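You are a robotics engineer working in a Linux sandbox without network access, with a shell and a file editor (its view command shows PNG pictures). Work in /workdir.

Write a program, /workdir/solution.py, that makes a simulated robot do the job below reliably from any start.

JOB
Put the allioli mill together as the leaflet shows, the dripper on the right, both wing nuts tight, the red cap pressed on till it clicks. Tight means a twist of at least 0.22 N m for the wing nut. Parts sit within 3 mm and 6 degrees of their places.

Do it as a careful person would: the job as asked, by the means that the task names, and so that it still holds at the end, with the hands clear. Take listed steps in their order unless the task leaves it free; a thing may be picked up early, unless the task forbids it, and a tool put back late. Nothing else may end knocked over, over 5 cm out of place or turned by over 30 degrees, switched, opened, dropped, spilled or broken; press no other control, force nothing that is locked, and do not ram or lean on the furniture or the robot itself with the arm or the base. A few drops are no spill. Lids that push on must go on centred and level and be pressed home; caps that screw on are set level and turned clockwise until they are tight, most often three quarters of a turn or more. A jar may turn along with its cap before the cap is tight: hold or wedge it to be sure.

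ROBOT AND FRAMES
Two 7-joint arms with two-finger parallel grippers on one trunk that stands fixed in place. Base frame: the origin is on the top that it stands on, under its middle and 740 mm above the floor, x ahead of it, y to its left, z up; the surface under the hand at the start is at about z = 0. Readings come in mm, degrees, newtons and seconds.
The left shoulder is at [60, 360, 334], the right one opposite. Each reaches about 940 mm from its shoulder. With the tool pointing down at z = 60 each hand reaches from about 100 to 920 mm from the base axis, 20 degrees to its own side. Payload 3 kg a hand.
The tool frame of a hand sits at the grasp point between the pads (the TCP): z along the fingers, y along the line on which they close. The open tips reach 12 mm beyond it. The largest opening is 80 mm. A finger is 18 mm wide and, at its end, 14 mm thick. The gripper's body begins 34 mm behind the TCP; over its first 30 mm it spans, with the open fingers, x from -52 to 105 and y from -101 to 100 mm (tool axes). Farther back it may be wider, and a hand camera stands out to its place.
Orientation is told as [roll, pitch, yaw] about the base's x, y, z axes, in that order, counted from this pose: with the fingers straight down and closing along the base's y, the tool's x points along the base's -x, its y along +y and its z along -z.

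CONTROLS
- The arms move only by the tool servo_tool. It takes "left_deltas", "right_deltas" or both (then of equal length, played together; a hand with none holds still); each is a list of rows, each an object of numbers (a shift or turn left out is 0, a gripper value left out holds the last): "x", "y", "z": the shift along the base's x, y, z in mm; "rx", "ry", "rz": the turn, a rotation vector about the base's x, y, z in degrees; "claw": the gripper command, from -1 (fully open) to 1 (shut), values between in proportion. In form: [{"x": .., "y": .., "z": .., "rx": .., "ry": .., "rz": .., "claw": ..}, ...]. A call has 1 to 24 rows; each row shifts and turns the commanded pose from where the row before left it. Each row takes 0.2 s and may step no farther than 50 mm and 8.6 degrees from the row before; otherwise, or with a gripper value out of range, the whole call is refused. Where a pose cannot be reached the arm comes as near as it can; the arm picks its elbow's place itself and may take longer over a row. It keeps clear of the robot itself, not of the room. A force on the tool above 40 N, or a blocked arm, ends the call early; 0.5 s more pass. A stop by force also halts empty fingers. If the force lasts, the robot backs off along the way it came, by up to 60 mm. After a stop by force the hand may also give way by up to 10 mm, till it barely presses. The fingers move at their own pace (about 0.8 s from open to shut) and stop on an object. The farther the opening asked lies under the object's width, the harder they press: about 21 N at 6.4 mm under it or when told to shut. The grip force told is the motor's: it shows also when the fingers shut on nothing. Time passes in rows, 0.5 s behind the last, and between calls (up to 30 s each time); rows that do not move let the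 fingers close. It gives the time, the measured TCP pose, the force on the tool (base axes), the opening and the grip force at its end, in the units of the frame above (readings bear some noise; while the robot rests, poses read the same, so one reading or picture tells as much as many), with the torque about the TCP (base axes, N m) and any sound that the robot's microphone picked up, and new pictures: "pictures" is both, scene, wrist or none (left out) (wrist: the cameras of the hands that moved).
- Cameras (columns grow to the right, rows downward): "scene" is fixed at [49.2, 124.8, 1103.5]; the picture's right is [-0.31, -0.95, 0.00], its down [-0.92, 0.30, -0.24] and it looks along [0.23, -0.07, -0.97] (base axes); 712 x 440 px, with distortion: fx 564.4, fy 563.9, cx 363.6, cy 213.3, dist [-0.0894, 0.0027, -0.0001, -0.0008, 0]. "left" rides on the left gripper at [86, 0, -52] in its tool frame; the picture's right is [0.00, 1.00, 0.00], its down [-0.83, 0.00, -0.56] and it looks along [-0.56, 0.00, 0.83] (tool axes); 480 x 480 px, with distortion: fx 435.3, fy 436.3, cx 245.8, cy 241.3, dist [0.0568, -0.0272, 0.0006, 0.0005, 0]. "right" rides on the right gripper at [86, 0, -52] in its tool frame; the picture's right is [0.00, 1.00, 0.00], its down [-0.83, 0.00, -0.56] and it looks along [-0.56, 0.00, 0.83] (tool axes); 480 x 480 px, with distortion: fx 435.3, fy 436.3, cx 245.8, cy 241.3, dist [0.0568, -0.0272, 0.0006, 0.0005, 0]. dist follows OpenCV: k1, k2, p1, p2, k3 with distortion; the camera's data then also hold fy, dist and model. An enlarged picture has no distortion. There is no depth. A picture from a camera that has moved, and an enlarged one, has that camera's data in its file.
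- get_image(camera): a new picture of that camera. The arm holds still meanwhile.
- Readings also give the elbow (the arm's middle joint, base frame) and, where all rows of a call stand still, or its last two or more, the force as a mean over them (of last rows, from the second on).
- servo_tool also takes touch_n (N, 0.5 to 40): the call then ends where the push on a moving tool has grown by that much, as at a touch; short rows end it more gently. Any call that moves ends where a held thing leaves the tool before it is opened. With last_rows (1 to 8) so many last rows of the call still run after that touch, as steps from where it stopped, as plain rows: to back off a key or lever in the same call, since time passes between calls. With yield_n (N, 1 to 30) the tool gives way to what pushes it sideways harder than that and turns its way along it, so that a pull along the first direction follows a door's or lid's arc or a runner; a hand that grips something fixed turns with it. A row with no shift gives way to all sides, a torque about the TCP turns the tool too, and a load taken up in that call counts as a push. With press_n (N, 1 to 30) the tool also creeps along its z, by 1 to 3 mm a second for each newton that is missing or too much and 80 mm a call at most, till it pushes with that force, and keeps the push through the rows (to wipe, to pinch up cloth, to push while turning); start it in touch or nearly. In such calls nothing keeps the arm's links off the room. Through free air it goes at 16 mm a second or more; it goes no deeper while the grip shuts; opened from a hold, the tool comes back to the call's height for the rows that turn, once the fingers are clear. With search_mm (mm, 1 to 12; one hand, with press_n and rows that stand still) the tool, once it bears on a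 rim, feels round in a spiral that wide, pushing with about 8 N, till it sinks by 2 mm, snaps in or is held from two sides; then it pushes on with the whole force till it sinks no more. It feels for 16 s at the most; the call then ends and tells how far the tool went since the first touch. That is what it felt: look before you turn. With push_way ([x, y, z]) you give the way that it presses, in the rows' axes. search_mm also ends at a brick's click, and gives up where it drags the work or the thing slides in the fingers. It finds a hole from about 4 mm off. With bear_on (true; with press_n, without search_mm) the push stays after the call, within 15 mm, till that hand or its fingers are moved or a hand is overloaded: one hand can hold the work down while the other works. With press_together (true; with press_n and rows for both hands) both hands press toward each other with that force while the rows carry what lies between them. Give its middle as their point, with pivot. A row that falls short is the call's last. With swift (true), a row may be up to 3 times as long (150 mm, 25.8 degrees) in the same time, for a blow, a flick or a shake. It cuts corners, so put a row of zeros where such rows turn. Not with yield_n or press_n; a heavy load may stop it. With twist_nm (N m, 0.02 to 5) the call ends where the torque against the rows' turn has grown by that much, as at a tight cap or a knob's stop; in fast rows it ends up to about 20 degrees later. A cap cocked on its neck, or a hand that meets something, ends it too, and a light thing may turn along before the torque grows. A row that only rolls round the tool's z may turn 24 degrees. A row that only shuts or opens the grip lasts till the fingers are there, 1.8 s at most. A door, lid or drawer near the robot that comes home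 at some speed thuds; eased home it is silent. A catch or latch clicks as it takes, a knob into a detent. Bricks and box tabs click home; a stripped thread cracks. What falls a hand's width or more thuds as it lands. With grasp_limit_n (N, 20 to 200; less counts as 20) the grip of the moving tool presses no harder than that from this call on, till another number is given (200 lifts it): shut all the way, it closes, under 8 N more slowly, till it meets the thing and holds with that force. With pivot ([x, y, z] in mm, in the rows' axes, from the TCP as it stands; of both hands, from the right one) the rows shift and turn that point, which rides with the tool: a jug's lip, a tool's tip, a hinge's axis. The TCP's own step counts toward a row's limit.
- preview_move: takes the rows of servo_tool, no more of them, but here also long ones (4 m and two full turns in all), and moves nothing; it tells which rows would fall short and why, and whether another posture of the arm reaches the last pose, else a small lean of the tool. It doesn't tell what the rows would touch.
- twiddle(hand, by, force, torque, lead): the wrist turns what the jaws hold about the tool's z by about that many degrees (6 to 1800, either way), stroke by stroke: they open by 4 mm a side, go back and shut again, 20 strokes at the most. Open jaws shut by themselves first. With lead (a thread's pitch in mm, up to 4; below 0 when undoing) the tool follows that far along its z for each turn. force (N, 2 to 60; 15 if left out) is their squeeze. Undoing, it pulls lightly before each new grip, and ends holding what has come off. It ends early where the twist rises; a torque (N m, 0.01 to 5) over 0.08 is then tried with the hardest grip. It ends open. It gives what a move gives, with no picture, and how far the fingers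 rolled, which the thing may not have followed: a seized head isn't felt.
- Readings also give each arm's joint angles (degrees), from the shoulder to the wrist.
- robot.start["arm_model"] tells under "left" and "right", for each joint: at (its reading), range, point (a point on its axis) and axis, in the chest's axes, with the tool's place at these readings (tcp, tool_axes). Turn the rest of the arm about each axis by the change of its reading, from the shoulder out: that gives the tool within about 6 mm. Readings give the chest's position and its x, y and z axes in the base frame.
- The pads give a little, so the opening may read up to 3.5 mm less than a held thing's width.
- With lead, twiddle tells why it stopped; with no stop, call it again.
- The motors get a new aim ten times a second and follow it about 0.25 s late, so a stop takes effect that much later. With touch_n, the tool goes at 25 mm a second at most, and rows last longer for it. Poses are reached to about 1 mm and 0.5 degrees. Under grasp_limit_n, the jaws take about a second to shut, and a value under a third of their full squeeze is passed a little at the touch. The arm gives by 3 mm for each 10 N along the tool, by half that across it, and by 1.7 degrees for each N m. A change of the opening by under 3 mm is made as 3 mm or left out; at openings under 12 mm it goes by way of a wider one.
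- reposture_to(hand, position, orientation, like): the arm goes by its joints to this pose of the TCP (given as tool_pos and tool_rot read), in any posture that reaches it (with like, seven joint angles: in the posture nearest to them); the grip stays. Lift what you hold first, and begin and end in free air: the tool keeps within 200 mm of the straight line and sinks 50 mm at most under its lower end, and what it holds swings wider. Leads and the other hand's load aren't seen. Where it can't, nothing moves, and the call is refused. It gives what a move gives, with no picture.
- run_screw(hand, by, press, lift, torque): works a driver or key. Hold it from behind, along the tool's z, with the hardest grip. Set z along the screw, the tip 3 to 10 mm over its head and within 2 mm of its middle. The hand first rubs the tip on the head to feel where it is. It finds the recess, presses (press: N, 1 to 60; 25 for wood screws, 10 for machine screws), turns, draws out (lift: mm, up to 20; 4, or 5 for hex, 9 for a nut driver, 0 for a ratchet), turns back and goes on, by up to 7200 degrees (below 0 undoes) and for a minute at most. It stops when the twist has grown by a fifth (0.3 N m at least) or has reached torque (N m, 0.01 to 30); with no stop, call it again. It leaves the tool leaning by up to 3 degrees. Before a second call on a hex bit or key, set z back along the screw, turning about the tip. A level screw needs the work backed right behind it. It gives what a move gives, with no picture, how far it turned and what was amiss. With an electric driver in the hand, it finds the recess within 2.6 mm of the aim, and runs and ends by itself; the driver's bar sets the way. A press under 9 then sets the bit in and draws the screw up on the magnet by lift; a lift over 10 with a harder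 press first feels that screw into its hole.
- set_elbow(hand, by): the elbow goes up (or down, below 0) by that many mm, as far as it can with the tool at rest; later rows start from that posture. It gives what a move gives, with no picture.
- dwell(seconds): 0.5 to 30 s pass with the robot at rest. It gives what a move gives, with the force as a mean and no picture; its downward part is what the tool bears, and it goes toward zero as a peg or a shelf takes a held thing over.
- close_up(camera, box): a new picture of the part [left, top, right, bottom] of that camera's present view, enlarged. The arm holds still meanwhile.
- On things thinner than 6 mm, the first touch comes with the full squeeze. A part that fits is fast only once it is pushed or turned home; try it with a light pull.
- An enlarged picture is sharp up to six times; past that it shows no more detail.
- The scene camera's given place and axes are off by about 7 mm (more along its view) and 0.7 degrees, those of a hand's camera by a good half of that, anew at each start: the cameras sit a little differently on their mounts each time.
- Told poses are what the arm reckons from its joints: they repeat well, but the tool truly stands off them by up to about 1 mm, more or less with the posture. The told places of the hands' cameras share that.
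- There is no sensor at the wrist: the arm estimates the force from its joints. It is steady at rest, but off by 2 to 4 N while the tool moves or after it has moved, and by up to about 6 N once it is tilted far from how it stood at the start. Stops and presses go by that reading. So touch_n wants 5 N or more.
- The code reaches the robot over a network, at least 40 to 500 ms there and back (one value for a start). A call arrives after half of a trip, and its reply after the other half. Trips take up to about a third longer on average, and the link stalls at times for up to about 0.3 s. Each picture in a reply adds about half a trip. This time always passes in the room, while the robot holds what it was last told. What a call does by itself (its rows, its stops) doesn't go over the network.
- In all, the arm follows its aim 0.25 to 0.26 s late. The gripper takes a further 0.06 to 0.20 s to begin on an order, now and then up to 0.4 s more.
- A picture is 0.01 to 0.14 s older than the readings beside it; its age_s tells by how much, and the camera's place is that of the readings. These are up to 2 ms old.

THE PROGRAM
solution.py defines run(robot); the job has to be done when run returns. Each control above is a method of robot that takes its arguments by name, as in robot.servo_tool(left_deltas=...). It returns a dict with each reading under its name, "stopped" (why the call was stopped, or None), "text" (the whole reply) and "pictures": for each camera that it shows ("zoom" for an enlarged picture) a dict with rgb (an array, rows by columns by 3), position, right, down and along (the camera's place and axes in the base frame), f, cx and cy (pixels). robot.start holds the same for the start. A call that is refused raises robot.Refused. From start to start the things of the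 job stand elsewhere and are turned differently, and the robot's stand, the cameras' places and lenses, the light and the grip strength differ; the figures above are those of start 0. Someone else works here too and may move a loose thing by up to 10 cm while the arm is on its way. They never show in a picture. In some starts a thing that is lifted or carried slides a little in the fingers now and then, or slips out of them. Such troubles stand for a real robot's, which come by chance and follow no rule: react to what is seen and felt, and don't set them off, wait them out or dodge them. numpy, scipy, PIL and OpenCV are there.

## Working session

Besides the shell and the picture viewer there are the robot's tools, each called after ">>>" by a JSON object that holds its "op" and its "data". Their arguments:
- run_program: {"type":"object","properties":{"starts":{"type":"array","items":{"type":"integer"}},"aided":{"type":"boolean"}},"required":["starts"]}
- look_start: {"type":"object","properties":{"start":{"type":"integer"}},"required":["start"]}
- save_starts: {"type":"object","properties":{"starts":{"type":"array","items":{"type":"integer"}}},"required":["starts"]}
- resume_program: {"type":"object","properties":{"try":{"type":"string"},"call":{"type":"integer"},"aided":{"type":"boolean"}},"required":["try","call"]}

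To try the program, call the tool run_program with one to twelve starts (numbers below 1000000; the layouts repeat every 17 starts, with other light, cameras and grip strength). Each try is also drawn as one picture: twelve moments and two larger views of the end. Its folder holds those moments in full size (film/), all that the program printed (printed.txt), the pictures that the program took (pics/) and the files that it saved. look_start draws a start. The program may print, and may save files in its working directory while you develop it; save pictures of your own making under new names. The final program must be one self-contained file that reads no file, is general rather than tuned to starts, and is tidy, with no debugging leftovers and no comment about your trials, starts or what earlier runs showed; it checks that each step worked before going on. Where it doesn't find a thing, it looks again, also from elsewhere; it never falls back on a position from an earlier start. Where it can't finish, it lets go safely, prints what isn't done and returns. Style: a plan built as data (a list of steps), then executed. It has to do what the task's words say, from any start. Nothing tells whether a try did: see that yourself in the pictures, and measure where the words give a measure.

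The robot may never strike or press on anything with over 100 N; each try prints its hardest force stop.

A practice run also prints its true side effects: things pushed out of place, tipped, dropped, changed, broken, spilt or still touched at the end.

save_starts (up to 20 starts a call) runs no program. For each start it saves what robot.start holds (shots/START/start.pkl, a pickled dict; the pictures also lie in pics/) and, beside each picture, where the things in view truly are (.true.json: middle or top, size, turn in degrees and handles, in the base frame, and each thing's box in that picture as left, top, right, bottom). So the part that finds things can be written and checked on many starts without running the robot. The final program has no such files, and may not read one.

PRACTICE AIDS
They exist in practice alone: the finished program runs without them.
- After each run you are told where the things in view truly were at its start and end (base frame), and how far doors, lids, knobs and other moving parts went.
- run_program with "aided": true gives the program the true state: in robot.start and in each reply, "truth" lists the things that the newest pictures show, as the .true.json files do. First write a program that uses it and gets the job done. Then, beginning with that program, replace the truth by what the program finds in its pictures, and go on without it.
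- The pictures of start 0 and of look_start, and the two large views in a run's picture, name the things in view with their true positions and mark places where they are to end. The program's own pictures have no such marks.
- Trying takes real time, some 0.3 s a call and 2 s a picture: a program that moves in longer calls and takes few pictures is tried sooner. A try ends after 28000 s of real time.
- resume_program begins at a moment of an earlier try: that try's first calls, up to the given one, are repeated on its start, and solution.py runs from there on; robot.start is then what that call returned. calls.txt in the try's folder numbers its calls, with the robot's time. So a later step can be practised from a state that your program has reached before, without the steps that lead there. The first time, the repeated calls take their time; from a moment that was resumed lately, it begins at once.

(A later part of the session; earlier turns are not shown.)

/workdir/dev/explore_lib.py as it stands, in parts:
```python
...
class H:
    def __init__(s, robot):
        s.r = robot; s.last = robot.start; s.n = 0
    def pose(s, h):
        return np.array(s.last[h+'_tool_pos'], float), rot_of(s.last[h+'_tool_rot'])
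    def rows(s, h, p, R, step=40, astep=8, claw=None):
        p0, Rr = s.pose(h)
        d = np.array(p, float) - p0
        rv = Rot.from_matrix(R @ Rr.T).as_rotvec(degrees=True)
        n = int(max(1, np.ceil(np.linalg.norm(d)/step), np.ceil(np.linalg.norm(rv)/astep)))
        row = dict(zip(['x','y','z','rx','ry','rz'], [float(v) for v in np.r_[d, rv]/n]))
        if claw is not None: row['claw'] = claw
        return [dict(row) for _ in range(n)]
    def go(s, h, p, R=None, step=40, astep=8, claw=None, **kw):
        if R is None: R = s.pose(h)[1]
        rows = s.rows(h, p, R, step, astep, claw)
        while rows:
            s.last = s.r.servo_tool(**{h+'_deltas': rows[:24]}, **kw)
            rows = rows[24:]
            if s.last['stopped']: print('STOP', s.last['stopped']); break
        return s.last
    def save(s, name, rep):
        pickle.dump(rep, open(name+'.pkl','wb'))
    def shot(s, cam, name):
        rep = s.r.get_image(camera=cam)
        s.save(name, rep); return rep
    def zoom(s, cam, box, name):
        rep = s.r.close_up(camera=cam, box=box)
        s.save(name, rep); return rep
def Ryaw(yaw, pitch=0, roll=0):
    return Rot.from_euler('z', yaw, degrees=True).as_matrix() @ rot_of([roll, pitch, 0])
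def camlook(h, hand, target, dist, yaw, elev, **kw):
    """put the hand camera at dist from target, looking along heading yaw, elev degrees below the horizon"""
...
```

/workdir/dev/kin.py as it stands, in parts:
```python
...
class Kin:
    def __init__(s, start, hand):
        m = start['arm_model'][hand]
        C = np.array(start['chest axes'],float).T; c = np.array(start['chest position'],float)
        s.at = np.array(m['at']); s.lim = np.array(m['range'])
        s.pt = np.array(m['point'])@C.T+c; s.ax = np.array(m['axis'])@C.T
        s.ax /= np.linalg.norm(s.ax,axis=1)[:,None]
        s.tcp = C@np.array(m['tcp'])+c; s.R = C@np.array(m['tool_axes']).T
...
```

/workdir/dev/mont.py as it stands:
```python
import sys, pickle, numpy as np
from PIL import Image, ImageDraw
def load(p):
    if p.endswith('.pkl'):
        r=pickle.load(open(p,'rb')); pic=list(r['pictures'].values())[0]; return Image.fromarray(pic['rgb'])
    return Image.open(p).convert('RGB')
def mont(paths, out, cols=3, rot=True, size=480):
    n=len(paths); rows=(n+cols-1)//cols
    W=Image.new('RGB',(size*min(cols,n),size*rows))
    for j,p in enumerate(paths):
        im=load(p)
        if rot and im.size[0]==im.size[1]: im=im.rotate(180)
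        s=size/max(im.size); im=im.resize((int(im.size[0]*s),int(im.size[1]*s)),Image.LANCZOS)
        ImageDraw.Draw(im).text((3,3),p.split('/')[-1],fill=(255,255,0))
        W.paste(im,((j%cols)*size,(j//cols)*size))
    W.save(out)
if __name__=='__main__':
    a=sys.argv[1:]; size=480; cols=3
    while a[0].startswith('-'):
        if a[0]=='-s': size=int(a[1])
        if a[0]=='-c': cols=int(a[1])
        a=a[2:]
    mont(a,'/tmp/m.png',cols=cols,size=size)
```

```bash
cd /workdir && python3 - <<'EOF'
s=open('dev/explore_lib.py').read()
s=s.replace("s.r = robot; s.last = robot.start; s.n = 0","s.r = robot; s.last = robot.start; s.n = 0\n        s.cmd = {h: s.pose(h) for h in ('left','right')}")
s=s.replace("        p0, Rr = s.pose(h)\n        d =","        p0, Rr = s.cmd[h]\n        d =")
s=s.replace("if R is None: R = s.pose(h)[1]","if R is None: R = s.cmd[h][1]")
s=s.replace("""            if s.last['stopped']: print('STOP', s.last['stopped']); break
        return s.last""","""            if s.last['stopped']: print('STOP', s.last['stopped']); break
        s.cmd[h] = (np.array(p,float), R)
        pm, Rm = s.pose(h)
        if s.last['stopped'] or np.linalg.norm(pm-p)>4:
            print('SHORT', pm, p, [l for l in s.last['text'].split('\\n') if 'short' in l or 'stop' in l]); s.cmd[h] = (pm,Rm)
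        return s.last""")
s=s.replace("""        rep = s.r.get_image(camera=cam)
""","""        rep = s.r.get_image(camera=cam); rep['state']={k:v for k,v in s.last.items() if k!='pictures'}
""").replace("""        rep = s.r.close_up(camera=cam, box=box)
""","""        rep = s.r.close_up(camera=cam, box=box); rep['state']={k:v for k,v in s.last.items() if k!='pictures'}
""")
open('dev/explore_lib.py','w').write(s)
EOF
cat dev/explore_lib.py > solution.py; cat >> solution.py <<'EOF'
def st(tag, r, hand):
    print(tag, r['t'], r[hand+'_tool_pos'], r[hand+'_tool_rot'], r[hand+'_joint angles'], r[hand+'_ft_force'], r['stopped'])
def run(robot):
    h = H(robot)
    h.go('left', [450, 434, 402]); h.go('right',[450,-250,400])
    # hand shape
    h.go('left',[420,150,330],Ryaw(0))
    r=camlook(h,'right',[400,150,370],330,90,5); st('r',r,'right')
    h.shot('right','h0')
    h.go('left',[420,150,330],Ryaw(-90)); h.shot('right','h1')
    h.go('left',[420,150,330],Ryaw(-90),claw=1); h.zoom('right',[120,0,360,240],'h2'); h.shot('left','h3')
    h.go('left',[420,150,330],Ryaw(0),claw=-1); h.zoom('right',[120,0,360,240],'h4')
    h.go('right',[400,-450,400],Ryaw(0))
    V=[([322,100,60],300,0,88,2),([322,100,60],300,-60,88,2),([322,100,60],300,-120,80,2),([322,100,60],260,-70,50,2),([322,100,60],280,-120,40,2),([322,100,60],300,20,60,2)]
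    def views(hand,V,tag):
        for i,(t,d,y,e,zs) in enumerate(V):
            p=h.cmd[hand][0].copy()
            if p[2]<230: p[2]=230; h.go(hand,p)
            pitch=e-56; R=Ryaw(y,pitch); tp=np.array(t,float)-d*(R@np.array([-0.56,0,0.8285]))-R@np.array([86,0,-52.])
            h.go(hand,[tp[0],tp[1],max(230,tp[2])],R)
            r=h.go(hand,tp,R); st(tag+str(i),r,hand)
            h.shot(hand,tag+str(i))
            if zs==1: h.zoom(hand,[150,150,330,330],tag+str(i)+'z')
            if zs==3: h.zoom(hand,[100,100,380,380],tag+str(i)+'z')
    views('left',V,'bl')
    views('left',[([431,369,20],260,0,88,0),([431,369,20],240,-80,60,0),([431,369,20],240,20,45,0),([292,303,30],240,0,95,3),([292,303,30],240,-170,35,3),([292,303,30],240,170,60,3),([233,465,13],220,30,100,3),([233,465,13],230,170,35,3)],'pl')
    h.go('left',[420,450,300]); h.go('left',[420,450,400],Ryaw(90));h.go('left',[420,450,400],Ryaw(0))
    views('right',[(t,d,-y,e,z) for t,d,y,e,z in V],'br')
EOF
```

```text
(no output)
```

>>> {"op": "run_program", "data": {"starts": [0], "aided": true}}

```text
start 0: the program ran to its end; ended at 109 s after 91 calls; force stops 0; side effects: none; picture: runs/006_start0/film.png
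truly, at the start (base frame, mm): small yellow mortar middle [292.0, 303.0, 31.0], turned -114.0 degrees; splash ring middle [233.0, 465.0, 13.0], turned -101.0 degrees; mill bridge middle [431.0, 369.0, 21.0], turned -94.0 degrees; amber oil dripper middle [392.0, -64.0, 47.0], turned -89.0 degrees; dripper lid middle [287.0, -132.0, 12.0], turned -102.0 degrees; beater middle [393.0, -149.0, 97.0], turned -89.0 degrees; green crank middle [190.0, -218.0, 20.0], turned -143.0 degrees; wing nut middle [262.0, -73.0, 11.0], turned -87.0 degrees; wing nut middle [201.0, -9.0, 11.0], turned -55.0 degrees; red hub cap middle [277.0, -184.0, 9.0], turned -87.0 degrees; allioli mill leaflet middle [588.0, 101.0, 133.0], turned -92.0 degrees; bridge rest middle [431.0, 369.0, 7.0], turned -94.0 degrees; beater holder middle [393.0, -109.0, 49.0], turned -89.0 degrees
truly, at the end (base frame, mm): small yellow mortar middle [292.0, 303.0, 31.0], turned -114.0 degrees; splash ring middle [233.0, 465.0, 13.0], turned -101.0 degrees; mill bridge middle [431.0, 369.0, 21.0], turned -94.0 degrees; amber oil dripper middle [392.0, -64.0, 47.0], turned -89.0 degrees; dripper lid middle [287.0, -132.0, 12.0], turned -102.0 degrees; beater middle [393.0, -149.0, 97.0], turned -89.0 degrees; wing nut middle [262.0, -73.0, 11.0], turned -87.0 degrees; wing nut middle [201.0, -9.0, 11.0], turned -55.0 degrees; red hub cap middle [277.0, -184.0, 9.0], turned -87.0 degrees; beater holder middle [393.0, -109.0, 49.0], turned -89.0 degrees; allioli mill leaflet middle [588.0, 101.0, 133.0], turned -92.0 degrees; bridge rest middle [431.0, 369.0, 7.0], turned -94.0 degrees
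.6, 341.2, 154.7] [0.1, -11.0, 20.0] [-45.4, -54.1, 76.1, 173.3, 76.1, 45.5, -20.4] [-0.6, 1.5, -0.4] None
pl3 59.5 [346.3, 301.2, 174.1] [-0.1, 39.4, 0.0] [-75.3, -29.9, 84.8, 146.3, 28.3, 82.9, -17.7] [0.9, -0.4, -1.1] None
pl4 67.0 [387.3, 319.1, 149.2] [-0.1, -21.1, -170.0] [-30.2, -7.5, 35.9, 154.3, 12.1, 53.0, -174.4] [-0.1, 1.5, -1.0] None
SHORT [329.9 295.2 219.5] [329.46116064 296.39458665 179.85851847] ['left hand out of reach, approached as far as the arm can: row 1 (row 1: joint 4, 7 at its end (1 is at the shoulder); short by 15.0 mm and 0.0 degrees)']
pl5 70.7 [329.9, 295.2, 219.5] [-0.1, 4.0, 170.0] [-22.9, -57.1, 47.2, 173.8, 46.6, 57.9, -208.7] [0.6, -0.5, -1.3] None
SHORT [329.9 297.9 230.3] [np.float64(288.19500790789704), np.float64(496.8668526735479), 230] ['left hand out of reach, approached as far as the arm can: row 1 (row 1: joint 4, 7 at its end (1 is at the shoulder); short by 8.0 mm and 5.0 degrees)']
SHORT [330.7 298.5 230.4] [288.19500791 496.86685267 132.54968717] ['left hand out of reach, approached as far as the arm can: row 1 (row 1: joint 4, 7 at its end (1 is at the shoulder); short by 12.0 mm and 7.0 degrees)']
pl6 73.4 [330.7, 298.5, 230.4] [0.7, 4.0, 167.6] [-19.1, -55.3, 39.9, 173.7, 40.2, 57.0, -208.4] [-0.3, -0.9, -0.6] None
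pl7 76.3 [321.1, 448.8, 126.7] [0.3, -21.0, 169.8] [-30.3, -11.7, 16.6, 165.5, -7.1, 45.3, -198.9] [0.6, 1.1, -0.9] None
SHORT [418.4 448.6 388.8] [420, 450, 400] ['left hand out of reach, approached as far as the arm can: row 10 (row 10: joint 2, 7 at its end (1 is at the shoulder); short by 4.0 mm and 4.0 degrees)']
SHORT [419.6 447.  388.8] [420, 450, 400] ['left hand out of reach, approached as far as the arm can: row 1 (row 1: joint 2, 7 at its end (1 is at the shoulder); short by 1.0 mm and 8.0 degrees)']
br0 89.2 [356.7, 101.6, 270.3] [-0.1, 31.9, -0.3] [25.6, 17.2, 25.9, 106.9, 17.6, 78.7, 45.4] [0.3, 0.8, -0.7] None
br1 92.3 [339.2, 130.4, 269.8] [-0.3, 32.0, 59.6] [35.3, 30.3, 31.4, 87.8, -11.5, 98.2, 9.5] [-1.5, 0.6, 1.1] None
br2 95.5 [318.8, 105.2, 271.6] [-0.1, 24.1, 120.0] [29.2, 12.0, 40.2, 114.2, -27.0, 74.8, -38.8] [-0.7, 1.1, 1.6] None
br3 98.7 [295.4, 29.2, 215.4] [0.0, -6.0, 70.1] [24.2, -9.2, 35.3, 148.3, 11.6, 33.9, -20.0] [0.3, 0.7, 1.1] None
br4 102.5 [380.9, -1.0, 212.3] [0.0, -16.2, 119.7] [26.5, -2.1, 18.5, 141.6, 26.5, 39.0, -95.2] [0.0, -1.3, 1.4] None
br5 108.4 [258.4, 125.5, 261.3] [0.1, 3.8, -20.2] [28.1, 1.2, 38.8, 128.5, 3.9, 50.8, 84.6] [0.7, 0.1, -0.3] None
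```

```bash
cd /workdir/runs/006_start0; head -16 printed.txt | cut -c1-200; python3 ../../dev/mont.py h0.pkl h1.pkl h2.pkl h3.pkl h4.pkl bl4.pkl pl4z.pkl pl7z.pkl pl2.pkl
```

```text
r 8.3 [400.5, -83.7, 432.3] [0.2, -51.1, 89.9] [64.0, -41.3, -32.0, 149.8, 32.7, 40.3, -77.2] [-0.5, -2.9, -2.2] None
bl0 21.8 [356.7, 99.8, 270.2] [0.2, 31.8, 0.3] [8.2, -6.3, 24.5, 133.2, 19.0, 81.0, 24.4] [0.5, -0.1, -0.6] None
bl1 25.1 [339.3, 70.0, 270.1] [-0.1, 32.2, -60.0] [16.8, -1.2, 32.0, 127.2, -5.4, 85.5, -9.5] [0.4, 0.9, -1.3] None
bl2 28.2 [319.0, 95.8, 272.0] [0.0, 23.8, -119.9] [26.4, -23.7, 27.9, 150.1, -12.9, 60.7, -61.2] [0.2, 0.1, -3.1] None
bl3 31.4 [295.3, 172.1, 215.6] [0.2, -6.0, -69.9] [26.7, -38.9, 14.5, 173.9, 18.7, 40.4, -45.4] [-0.5, 1.5, -0.7] None
bl4 35.1 [379.8, 202.1, 212.8] [0.0, -16.1, -120.2] [34.4, -21.2, -14.3, 160.1, 15.5, 44.1, -110.5] [-0.4, 1.3, 0.1] None
bl5 41.2 [258.2, 75.5, 261.3] [0.1, 4.1, 19.8] [15.8, -37.1, 38.3, 157.6, 30.5, 58.7, 50.2] [-0.1, -0.2, -1.4] None
pl0 44.8 [467.2, 368.4, 189.7] [0.0, 32.1, 0.0] [-7.9, 7.2, 7.0, 130.0, -1.3, 75.0, 0.0] [0.0, 0.6, 0.0] None
pl1 49.6 [424.1, 405.7, 169.7] [0.0, 4.1, -80.1] [-5.1, -13.2, -1.5, 161.4, -8.3, 32.2, -79.5] [-1.2, -0.6, 0.3] None
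pl2 55.3 [359.6, 341.2, 154.7] [0.1, -11.0, 20.0] [-45.4, -54.1, 76.1, 173.3, 76.1, 45.5, -20.4] [-0.6, 1.5, -0.4] None
pl3 59.5 [346.3, 301.2, 174.1] [-0.1, 39.4, 0.0] [-75.3, -29.9, 84.8, 146.3, 28.3, 82.9, -17.7] [0.9, -0.4, -1.1] None
pl4 67.0 [387.3, 319.1, 149.2] [-0.1, -21.1, -170.0] [-30.2, -7.5, 35.9, 154.3, 12.1, 53.0, -174.4] [-0.1, 1.5, -1.0] None
SHORT [329.9 295.2 219.5] [329.46116064 296.39458665 179.85851847] ['left hand out of reach, approached as far as the arm can: row 1 (row 1: joint 4, 7 at its end (1 is at the shoulder); short by 15.0
pl5 70.7 [329.9, 295.2, 219.5] [-0.1, 4.0, 170.0] [-22.9, -57.1, 47.2, 173.8, 46.6, 57.9, -208.7] [0.6, -0.5, -1.3] None
SHORT [329.9 297.9 230.3] [np.float64(288.19500790789704), np.float64(496.8668526735479), 230] ['left hand out of reach, approached as far as the arm can: row 1 (row 1: joint 4, 7 at its end (1 is at 
SHORT [330.7 298.5 230.4] [288.19500791 496.86685267 132.54968717] ['left hand out of reach, approached as far as the arm can: row 1 (row 1: joint 4, 7 at its end (1 is at the shoulder); short by 12.0
```

View /tmp/m.png

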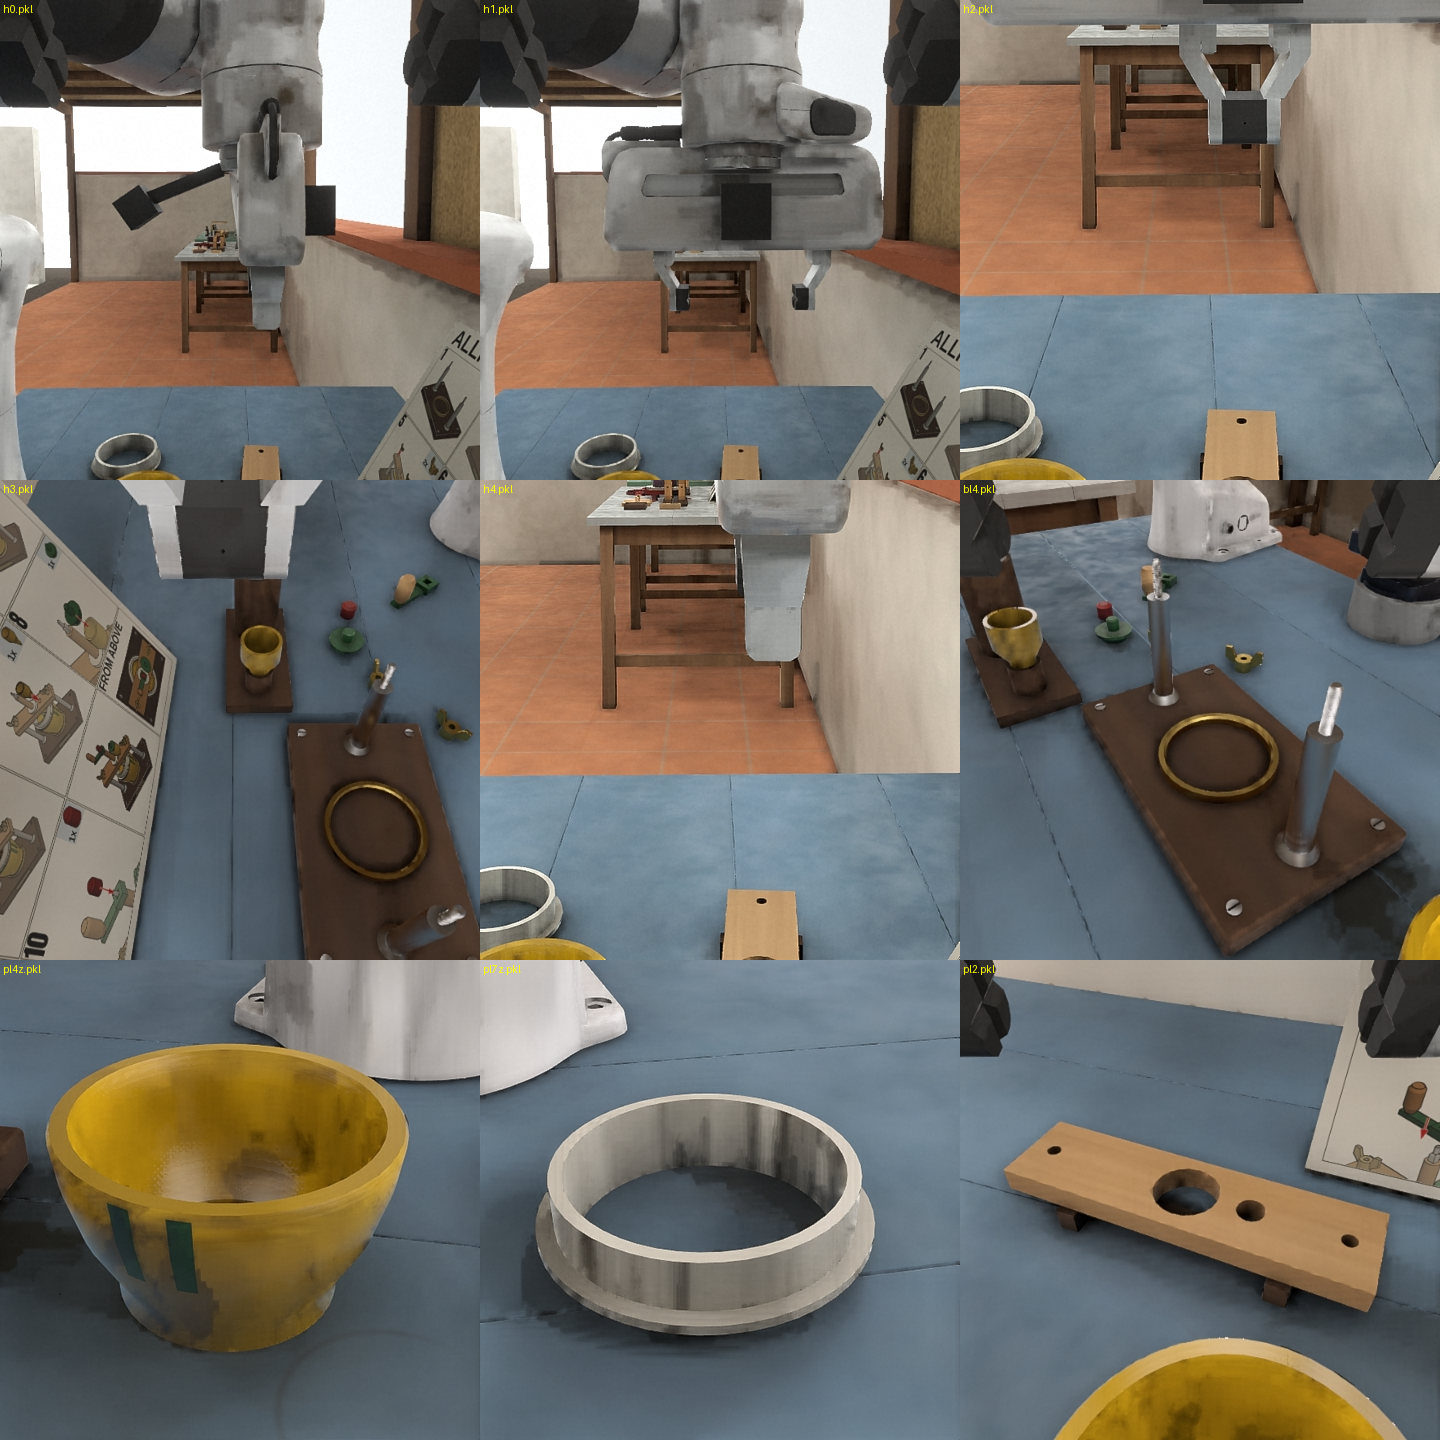

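```bash
mkdir -p /workdir/src && cd /workdir && cat > src/10_geometry.py <<'EOF'
import re
from collections import namedtuple

import cv2
import numpy as np
from scipy.spatial.transform import Rotation

UP = np.array([0.0, 0.0, 1.0])
TOOL_DOWN = np.diag([-1.0, 1.0, -1.0])


# ---------------------------------------------------------------- geometry

def turn(vector_deg):
    """Rotation matrix of a rotation vector in degrees."""
    return cv2.Rodrigues(np.radians(np.asarray(vector_deg, float)))[0]


def turn_vector(matrix):
    return Rotation.from_matrix(matrix).as_rotvec(degrees=True)


def wrap(angle, period=360.0):
    return (angle + period / 2) % period - period / 2


def unit(vectors):
    return vectors / np.maximum(np.linalg.norm(vectors, axis=-1, keepdims=True), 1e-9)


def heading(vector):
    return float(np.degrees(np.arctan2(vector[1], vector[0])))


def direction(angle):
    return np.array([np.cos(np.radians(angle)), np.sin(np.radians(angle)), 0.0])


def tool_axes(yaw, lean=0.0):
    """Tool pointing down, turned by yaw, its body leant ahead about the closing line."""
    return turn([0, 0, yaw]) @ turn([0, lean, 0]) @ TOOL_DOWN


class Pose:
    """A rigid place: a point p and axes R."""

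    def __init__(self, p=(0, 0, 0), R=None):
        self.p = np.array(p, float)
        self.R = np.eye(3) if R is None else np.array(R, float)

    @staticmethod
    def upright(x, y, z, yaw=0.0):
        return Pose([x, y, z], turn([0, 0, yaw]))

    def __matmul__(self, other):
        return Pose(self.p + self.R @ other.p, self.R @ other.R)

    def __call__(self, points):
        return np.asarray(points, float) @ self.R.T + self.p

    def local(self, points):
        return (np.asarray(points, float) - self.p) @ self.R

    def inverse(self):
        return Pose(-self.R.T @ self.p, self.R.T)

    def shifted(self, shift):
        return Pose(self.p + shift, self.R)

    def raised(self, height):
        return self.shifted(height * UP)

    def nudged(self, change):
        """Shifted and turned in its own axes by (x, y, z, rx, ry, rz)."""
        return self @ Pose(change[:3], turn(change[3:]))

    def towards(self, other, share):
        swing = turn(share * turn_vector(other.R @ self.R.T))
        return Pose(self.p + share * (other.p - self.p), swing @ self.R)

    def gap(self, other):
        """Distance in mm and angle in degrees to another pose."""
        return np.linalg.norm(other.p - self.p), np.linalg.norm(turn_vector(other.R @ self.R.T))

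    @property
    def yaw(self):
        return heading(self.R[:, 0])

    @property
    def tilt(self):
        return float(np.degrees(np.arccos(np.clip(self.R[2, 2], -1, 1))))
EOF
cat > src/20_solids.py <<'EOF'


# ------------------------------------------------------------------ solids

SKIN = 0.25


class Outline:
    """A flat polygon, drawn finely, that tells which points lie well inside it."""
    SCALE = 10

    def __init__(self, corners):
        corners = np.asarray(corners, float)
        self.origin = corners.min(0) - 1
        size = ((corners.max(0) + 1 - self.origin) * self.SCALE).astype(int)
        mask = np.zeros((size[1] + 1, size[0] + 1), np.uint8)
        cv2.fillPoly(mask, [np.round((corners - self.origin) * self.SCALE).astype(np.int32)], 1)
        self.mask = cv2.erode(mask, np.ones((7, 7), np.uint8)).astype(bool)

    def holds(self, u, v):
        col = np.clip((u - self.origin[0]) * self.SCALE, 0, self.mask.shape[1] - 1).astype(int)
        row = np.clip((v - self.origin[1]) * self.SCALE, 0, self.mask.shape[0] - 1).astype(int)
        return self.mask[row, col]


def along_line(start, end, count):
    share = (np.arange(count)[:, None] + 0.5) / count
    return start + share * (end - start), np.tile(unit(end - start), (count, 1))


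def along_circle(centre, radius, count):
    angle = np.arange(count) * 2 * np.pi / count
    out = np.stack([np.cos(angle), np.sin(angle), 0 * angle], 1)
    return centre + radius * out, np.cross(UP, out)


class Lathe:
    """A solid turned about an upright axis. Its profile lists (radius, height, marks):
    'c' marks a circle that shows as an edge, 's' a side, up to the next point, whose outline shows."""

    def __init__(self, profile, at=(0, 0), pitch=2.0):
        self.profile = np.array([point[:2] for point in profile], float)
        self.marks = [point[2] for point in profile]
        self.centre = np.array([at[0], at[1], 0.0])
        self.pitch = pitch
        self.outline = Outline([(r if r > 0 else -1, z) for r, z in self.profile])

    def holds(self, points):
        radius = np.hypot(points[..., 0] - self.centre[0], points[..., 1] - self.centre[1])
        return self.outline.holds(radius, points[..., 2])

    def edges(self, eye):
        eye = eye - self.centre
        for (r, z), (r2, z2), marks in zip(self.profile, np.roll(self.profile, -1, 0), self.marks):
            if 'c' in marks:
                yield along_circle(self.centre + z * UP, r, 4 * max(5, round(1.5 * r / self.pitch)))
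            if 's' in marks:
                cosine = (r + (eye[2] - z) * (r2 - r) / (z2 - z)) / max(np.hypot(*eye[:2]), 1e-6)
                if abs(cosine) < 0.98:
                    for side in (-1, 1):
                        out = direction(heading(eye) + side * np.degrees(np.arccos(cosine)))
                        yield along_line(self.centre + r * out + z * UP, self.centre + r2 * out + z2 * UP,
                                         max(2, round(abs(z2 - z) / self.pitch)))


class Slab:
    """A polygon in two axes, drawn out from low to high along the third, with round holes (u, v, radius)."""

    def __init__(self, corners, low, high, axes=(0, 1, 2), holes=(), pitch=2.0):
        self.corners, self.low, self.high = np.array(corners, float), low, high
        self.axes, self.holes, self.pitch = axes, holes, pitch
        self.outline = Outline(corners)

    def holds(self, points):
        u, v, w = (points[..., axis] for axis in self.axes)
        inside = self.outline.holds(u, v) & (w > self.low + SKIN) & (w < self.high - SKIN)
        for hole_u, hole_v, radius in self.holes:
            inside &= np.hypot(u - hole_u, v - hole_v) > radius + SKIN
        return inside

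    def point(self, corner, w):
        point = np.zeros(3)
        point[list(self.axes)] = corner[0], corner[1], w
        return point

    def edges(self, eye):
        for first, second in zip(self.corners, np.roll(self.corners, -1, 0)):
            for ends in (((first, self.low), (second, self.low)), ((first, self.high), (second, self.high)),
                         ((first, self.low), (first, self.high))):
                start, end = self.point(*ends[0]), self.point(*ends[1])
                yield along_line(start, end, max(2, round(np.linalg.norm(end - start) / self.pitch)))
        for u, v, radius in self.holes:
            yield along_circle(self.point((u, v), self.high), radius, 4 * max(6, round(radius)))


def block(xs, ys, zs, **options):
    return Slab([(xs[0], ys[0]), (xs[1], ys[0]), (xs[1], ys[1]), (xs[0], ys[1])], *zs, **options)


class Shape:
    """Solids fixed together, with their foot at z = 0."""

    def __init__(self, *solids):
        self.solids = solids
        points = self.edges(np.array([1e4, 0.0, 0.0]))[0]
        self.low, self.high = points.min(0) - 1, points.max(0) + 1

    def edges(self, eye):
        pieces = [piece for solid in self.solids for piece in solid.edges(eye)]
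        return np.vstack([piece[0] for piece in pieces]), np.vstack([piece[1] for piece in pieces])

    def holds(self, points):
        return np.any([solid.holds(points) for solid in self.solids], axis=0)

    def hides(self, points, eye):
        """Which of the points this shape hides from the eye (all in its own axes)."""
        rays = unit(eye - points)
        rays = np.where(np.abs(rays) < 1e-6, 1e-6, rays)
        walls = np.stack([(self.low - points) / rays, (self.high - points) / rays])
        enter = np.maximum(walls.min(0).max(1), 0.0)
        leave = np.minimum(walls.max(0).min(1), np.linalg.norm(eye - points, axis=1))
        crossing = np.flatnonzero(leave > enter)
        hidden = np.zeros(len(points), bool)
        if len(crossing):
            count = int(np.clip((leave - enter)[crossing].max() / 0.8, 8, 120))
            steps = enter[crossing, None] + (leave - enter)[crossing, None] * np.linspace(0, 1, count) ** 1.5
            hidden[crossing] = self.holds(points[crossing, None] + steps[..., None] * rays[crossing, None]).any(1)
        return hidden
EOF
cat > dev/vis.py <<'EOF'
import pickle, sys
exec(open('/workdir/src/10_geometry.py').read()); exec(open('/workdir/src/20_solids.py').read())
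from scipy.optimize import least_squares
class V:
    def __init__(s, path, hand=None):
        r=pickle.load(open(path,'rb')); s.name=path.split('/')[-1]
        k,pic=list(r['pictures'].items())[0]; s.pic=pic; s.hand=hand or k; s.state=r.get('state')
        s.rgb=pic['rgb']; R=np.array([pic['right'],pic['down'],pic['along']]).T
        u,_,vt=np.linalg.svd(R); s.told=Pose(pic['position'],u@vt)
        s.f=np.array([pic['f'],pic.get('fy',pic['f'])]); s.c=np.array([pic['cx'],pic['cy']]); s.dist=np.array(pic.get('dist',np.zeros(5)),float)
        s.img=cv2.GaussianBlur(np.sqrt(s.rgb.astype(np.float32)*255),(0,0),0.7)
        s.off=np.zeros(2)
    def proj(s,P,he):
        q=s.told.nudged(he).local(P); x,y=q[:,0]/q[:,2],q[:,1]/q[:,2]; r2=x*x+y*y; k1,k2,p1,p2,k3=s.dist
        g=1+k1*r2+k2*r2*r2+k3*r2**3
        return np.stack([x*g+2*p1*x*y+p2*(r2+2*x*x),y*g+p1*(r2+2*y*y)+2*p2*x*y],1)*s.f+s.c+s.off
    def ray(s,uv,he=np.zeros(6)):
        K=np.array([[s.f[0],0,s.c[0]],[0,s.f[1],s.c[1]],[0,0,1]])
        n=cv2.undistortPoints(np.array(uv,float).reshape(-1,1,2),K,s.dist).reshape(-1,2)
        c=s.told.nudged(he); return c.p, unit(np.c_[n,np.ones(len(n))]@c.R.T)
    def onz(s,uv,z,he=np.zeros(6)):
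        o,d=s.ray(uv,he); return o+d*((z-o[2])/d[:,2:3])
def search(v,uv,n,rng):
    ts=np.arange(-rng-1,rng+1.01,0.5); t=np.stack([-n[:,1],n[:,0]],1)
    prof=0
    for k in (-1,0,1):
        xy=(uv[:,None]+ts[None,:,None]*n[:,None]+k*t[:,None]).astype(np.float32)
        prof=prof+cv2.remap(v.img,xy[...,0],xy[...,1],cv2.INTER_LINEAR,borderMode=cv2.BORDER_REPLICATE)/3
    g=np.linalg.norm(prof[:,2:]-prof[:,:-2],axis=2); ts=ts[1:-1]
    pk=(g[:,1:-1]>=g[:,:-2])&(g[:,1:-1]>g[:,2:])
    sc=np.where(pk,np.sqrt(g[:,1:-1])*np.exp(-0.5*(ts[1:-1]/(0.6*rng))**2),0); i=sc.argmax(1)+1; a=np.arange(len(i))
    l,c,r=g[a,i-1],g[a,i],g[a,i+1]; d=ts[i]+0.25*(l-r)/np.minimum(l-2*c+r,-1e-6)
    ok=sc.max(1)>0
    return np.where(ok,d,0), np.where(ok,c,0)
def draw(v,items,he,scale=2,box=None):
    im=cv2.resize(v.rgb,None,fx=scale,fy=scale,interpolation=cv2.INTER_CUBIC)
    for sh,po in items:
        eye=v.told.nudged(he).p; P,T=sh.edges(po.local(eye)); W=po(P); vis=np.ones(len(P),bool)
        for s2,p2 in items: vis&=~s2.hides(p2.local(W),p2.local(eye))
        for u in v.proj(W[vis],he):
            if abs(u).max()<2000: cv2.circle(im,tuple(np.round(((u+0.5)*scale-0.5)*4).astype(int)),4,(255,0,255),-1,cv2.LINE_AA,2)
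    if box is not None: im=im[int(box[1]*scale):int(box[3]*scale),int(box[0]*scale):int(box[2]*scale)]
    return im[::-1,::-1]
def sheet(ims,cols=3,size=480,out='/tmp/m.png'):
    rows=(len(ims)+cols-1)//cols; W=np.zeros((rows*size,min(cols,len(ims))*size,3),np.uint8)
    for j,im in enumerate(ims):
        s=size/max(im.shape[:2]); im=cv2.resize(np.ascontiguousarray(im),None,fx=s,fy=s,interpolation=cv2.INTER_AREA)[:size,:size]
        W[(j//cols)*size:(j//cols)*size+im.shape[0],(j%cols)*size:(j%cols)*size+im.shape[1]]=im
    cv2.imwrite(out,W[...,::-1])
def joint(views, build, par, free, rngs, verbose=True, prior={}):
    """build(par, view) -> (items, he). items: list of (shape, pose)"""
    par=dict(par)
    def pts(par,v,cache):
        items,he=build(par,v,cache); eye=v.told.nudged(he).p; out=[]
        for sh,po in items:
            P,T=sh.edges(po.local(eye)); out.append((po(P),T@po.R.T))
        return np.vstack([o[0] for o in out]),np.vstack([o[1] for o in out]),items,he,eye
    for rng in rngs:
        data=[]; cache={}
        for v in views:
            W,T,items,he,eye=pts(par,v,cache); vis=np.ones(len(W),bool)
            for s2,p2 in items: vis&=~s2.hides(p2.local(W),p2.local(eye))
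            uv=v.proj(W,he); t=unit(v.proj(W+0.1*T,he)-uv); n=np.stack([t[:,1],-t[:,0]],1)
            vis&=(uv>3).all(1)&(uv<476).all(1)&(v.told.local(W)[:,2]>20)
            q=v.told.local(W); q=q[:,:2]/q[:,2:]
            vis&=~((q[:,1]>0.28)&(abs(q[:,0])>0.35))
            if not vis.any(): continue
            d,g=search(v,uv[vis],n[vis],rng)
            w=np.minimum(g/12,1)*(g>3)
            data.append((v,vis,uv[vis]+d[:,None]*n[vis],n[vis],w,W))
        def res(par):
            cache={}; out=[]
            for v,vis,tg,n,w,W0 in data:
                W,T,items,he,eye=pts(par,v,cache)
                if len(W)!=len(vis):
                    from scipy.spatial import cKDTree
                    W=W[cKDTree(W).query(W0)[1]]
                out.append(((v.proj(W[vis],he)-tg)*n).sum(1))
            return np.concatenate(out)
        w=np.concatenate([d[4] for d in data]); r=res(par)
        J=np.stack([(res({**par,k:par[k]+1e-3})-r)/1e-3 for k in free],1); J[abs(J)>500]=0
        dx=np.zeros(len(free)); lam=np.array([1/prior.get(k,20.)**2 for k in free])
        for it in range(8):
            e=r+J@dx; ww=w/(1+(e/max(0.5,rng/5))**2)**2
            Hs=J.T@(J*ww[:,None])+np.diag(lam); dx=-np.linalg.solve(Hs,J.T@(ww*r))
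        for k,d in zip(free,dx): par[k]+=d
    if verbose:
        i=0; o=[]
        for d in data:
            ee=e[i:i+len(d[4])]; i+=len(d[4]); o.append('%s %.2f/%.2f'%(d[0].name[:-4],np.median(abs(ee[d[4]>.5])),np.mean((abs(ee)<1)&(d[4]>0))))
        print(' '.join(o)); sd=np.sqrt(np.diag(np.linalg.inv(Hs)))*0.5
        print(', '.join('%s=%.2f(%.2f)'%(k,par[k],s) for k,s in zip(free,sd)))
    return par
def tri(obs):
    A=np.zeros((3,3)); b=np.zeros(3)
    for v,uv,he in obs:
        o,d=v.ray([479-uv[0],479-uv[1]],he); d=d[0]; M=np.eye(3)-np.outer(d,d); A+=M; b+=M@o
    return np.linalg.solve(A,b)
EOF
cat > /tmp/t.py <<'EOF'
exec(open('/workdir/dev/vis.py').read())
a0=V('/workdir/runs/003_start0/a0.pkl'); a1=V('/workdir/runs/003_start0/a1.pkl'); z=np.zeros(6)
for n,p,q in [('cornerNL',(1078-960,392),(198,936-480)),('cornerFR',(1330-960,177),(305,641-480)),('cornerFL',(1054-960,223),(88,781-480)),('screwNL',(1091-960,373),(200,902-480)),('screwFR',(1317-960,193),(304,654-480)),('studL',(1044-960,313),(138,730-480)),('postL',(1059-960,308),(146,758-480)),('studR',(1377-960,251),(376,579-480)),('postR',(1360-960,255),(366,613-480)),('ring',(1206-960,282),(262,754-480))]:
    print(n,tri([(a0,p,z),(a1,q,z)]).round(1))
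EOF
python3 /tmp/t.py
```

```text
cornerNL [232.6 213.3  15.4]
cornerFR [361.8  -9.1  14.8]
cornerFL [363.8 212.7  14.6]
screwNL [245.5 201.1  18.5]
screwFR [350.9   3.5  15.2]
studL [298.  188.9 133.2]
postL [298.6 189.2 107.3]
studR [299.8  15.  129.3]
postR [299.   14.3 102.8]
ring [297.4 103.   18.8]
```

```bash
cd /workdir && cat > dev/fit_base.py <<'EOF'
exec(open('/workdir/dev/vis.py').read())
R6='/workdir/runs/006_start0/'
views=[V(R6+'bl%d.pkl'%i) for i in range(6)]+[V(R6+'br%d.pkl'%i) for i in range(6)]
HE=['tx','ty','tz','rx','ry','rz']
def base(p):
    S=[block((-p['L'],p['L']),(-p['W'],p['W']),(0,p['H']),pitch=5),
       Lathe([(p['ri'],p['H'],''),(p['ro'],p['H'],''),(p['ro'],p['rh'],'c'),(p['ri'],p['rh'],'c')],pitch=3)]
    for s in (-1,1):
        S.append(Lathe([(0,p['H'],''),(p['fr'],p['H'],'c'),(p['pr'],p['fh'],'s'),(p['pr'],p['ph'],'c'),(p['sr'],p['ph'],'s'),(p['sr'],p['sh']-2,''),(p['tr'],p['sh'],'c'),(0,p['sh'],'')],at=(s*p['px'],0),pitch=3))
        for t in (-1,1): S.append(Lathe([(0,p['H'],''),(p['kr'],p['H'],''),(p['kr'],p['kh'],'c'),(0,p['kh'],'')],at=(s*p['kx'],t*p['ky'])))
    return Shape(*S)
def build(p,v,cache):
    if 's' not in cache: cache['s']=base(p)
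    return [(cache['s'],Pose.upright(p['x'],p['y'],p['z'],p['yaw']))], np.array([p[v.hand[0]+k] for k in HE])
par=dict(x=298,y=102,z=0,yaw=-90,L=110,W=65,H=16,ri=33,ro=37,rh=21,fr=11,pr=7.5,fh=21,ph=105,sr=3,sh=131,tr=2,px=86,kr=4.5,kh=17,kx=98,ky=53)
for h in 'lr':
    for k in HE: par[h+k]=0
if __name__=='__main__':
    he=[h+k for h in 'lr' for k in HE]; pr={k:(3 if k[1]=='t' else .4) for k in he}
    par=joint(views,build,par,['x','y','yaw']+he,[14,12,10,8,6],prior=pr)
    par=joint(views,build,par,[k for k in par if k not in('z','tr','fh')],[6,5,4,3,3,2,2],prior=pr)
    pickle.dump(par,open('/tmp/basepar.pkl','wb'))
    sheet([draw(v,*build(par,v,{})) for v in [views[i] for i in (0,4,9,11)]],cols=2,size=720)
EOF
time python3 dev/fit_base.py
```

```text
bl0 0.50/0.68 bl1 0.44/0.74 bl2 0.56/0.71 bl3 0.81/0.60 bl4 0.91/0.53 bl5 0.82/0.60 br0 0.52/0.69 br1 0.55/0.70 br2 0.69/0.61 br3 0.73/0.65 br4 0.76/0.62 br5 0.82/0.57
x=300.01(0.01), y=100.41(0.01), yaw=-89.89(0.02), ltx=-2.69(0.06), lty=-1.95(0.06), ltz=2.60(0.04), lrx=-0.76(0.01), lry=0.20(0.01), lrz=-0.19(0.02), rtx=0.15(0.06), rty=-1.19(0.06), rtz=-1.65(0.04), rrx=-0.39(0.01), rry=0.34(0.01), rrz=0.08(0.02)
bl0 0.25/0.83 bl1 0.21/0.86 bl2 0.28/0.84 bl3 0.35/0.80 bl4 0.38/0.77 bl5 0.75/0.63 br0 0.28/0.87 br1 0.31/0.85 br2 0.36/0.86 br3 0.33/0.82 br4 0.30/0.82 br5 0.49/0.79
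x=299.93(0.03), y=100.35(0.01), yaw=-89.97(0.02), L=111.47(0.15), W=65.88(0.09), H=15.62(0.09), ri=32.99(0.05), ro=37.34(0.05), rh=22.59(0.07), fr=12.96(0.04), pr=8.13(0.02), ph=106.70(0.08), sr=3.04(0.02), sh=133.20(0.10), px=86.39(0.11), kr=4.29(0.02), kh=18.58(0.08), kx=98.60(0.12), ky=52.75(0.07), ltx=-2.47(0.07), lty=-0.10(0.07), ltz=-0.99(0.35), lrx=-0.51(0.01), lry=0.17(0.01), lrz=-0.07(0.02), rtx=0.26(0.07), rty=0.72(0.08), rtz=-5.19(0.36), rrx=-0.11(0.01), rry=0.30(0.01), rrz=0.14(0.02)
real	0m10.520s
user	0m10.629s
sys	0m0.634s
```

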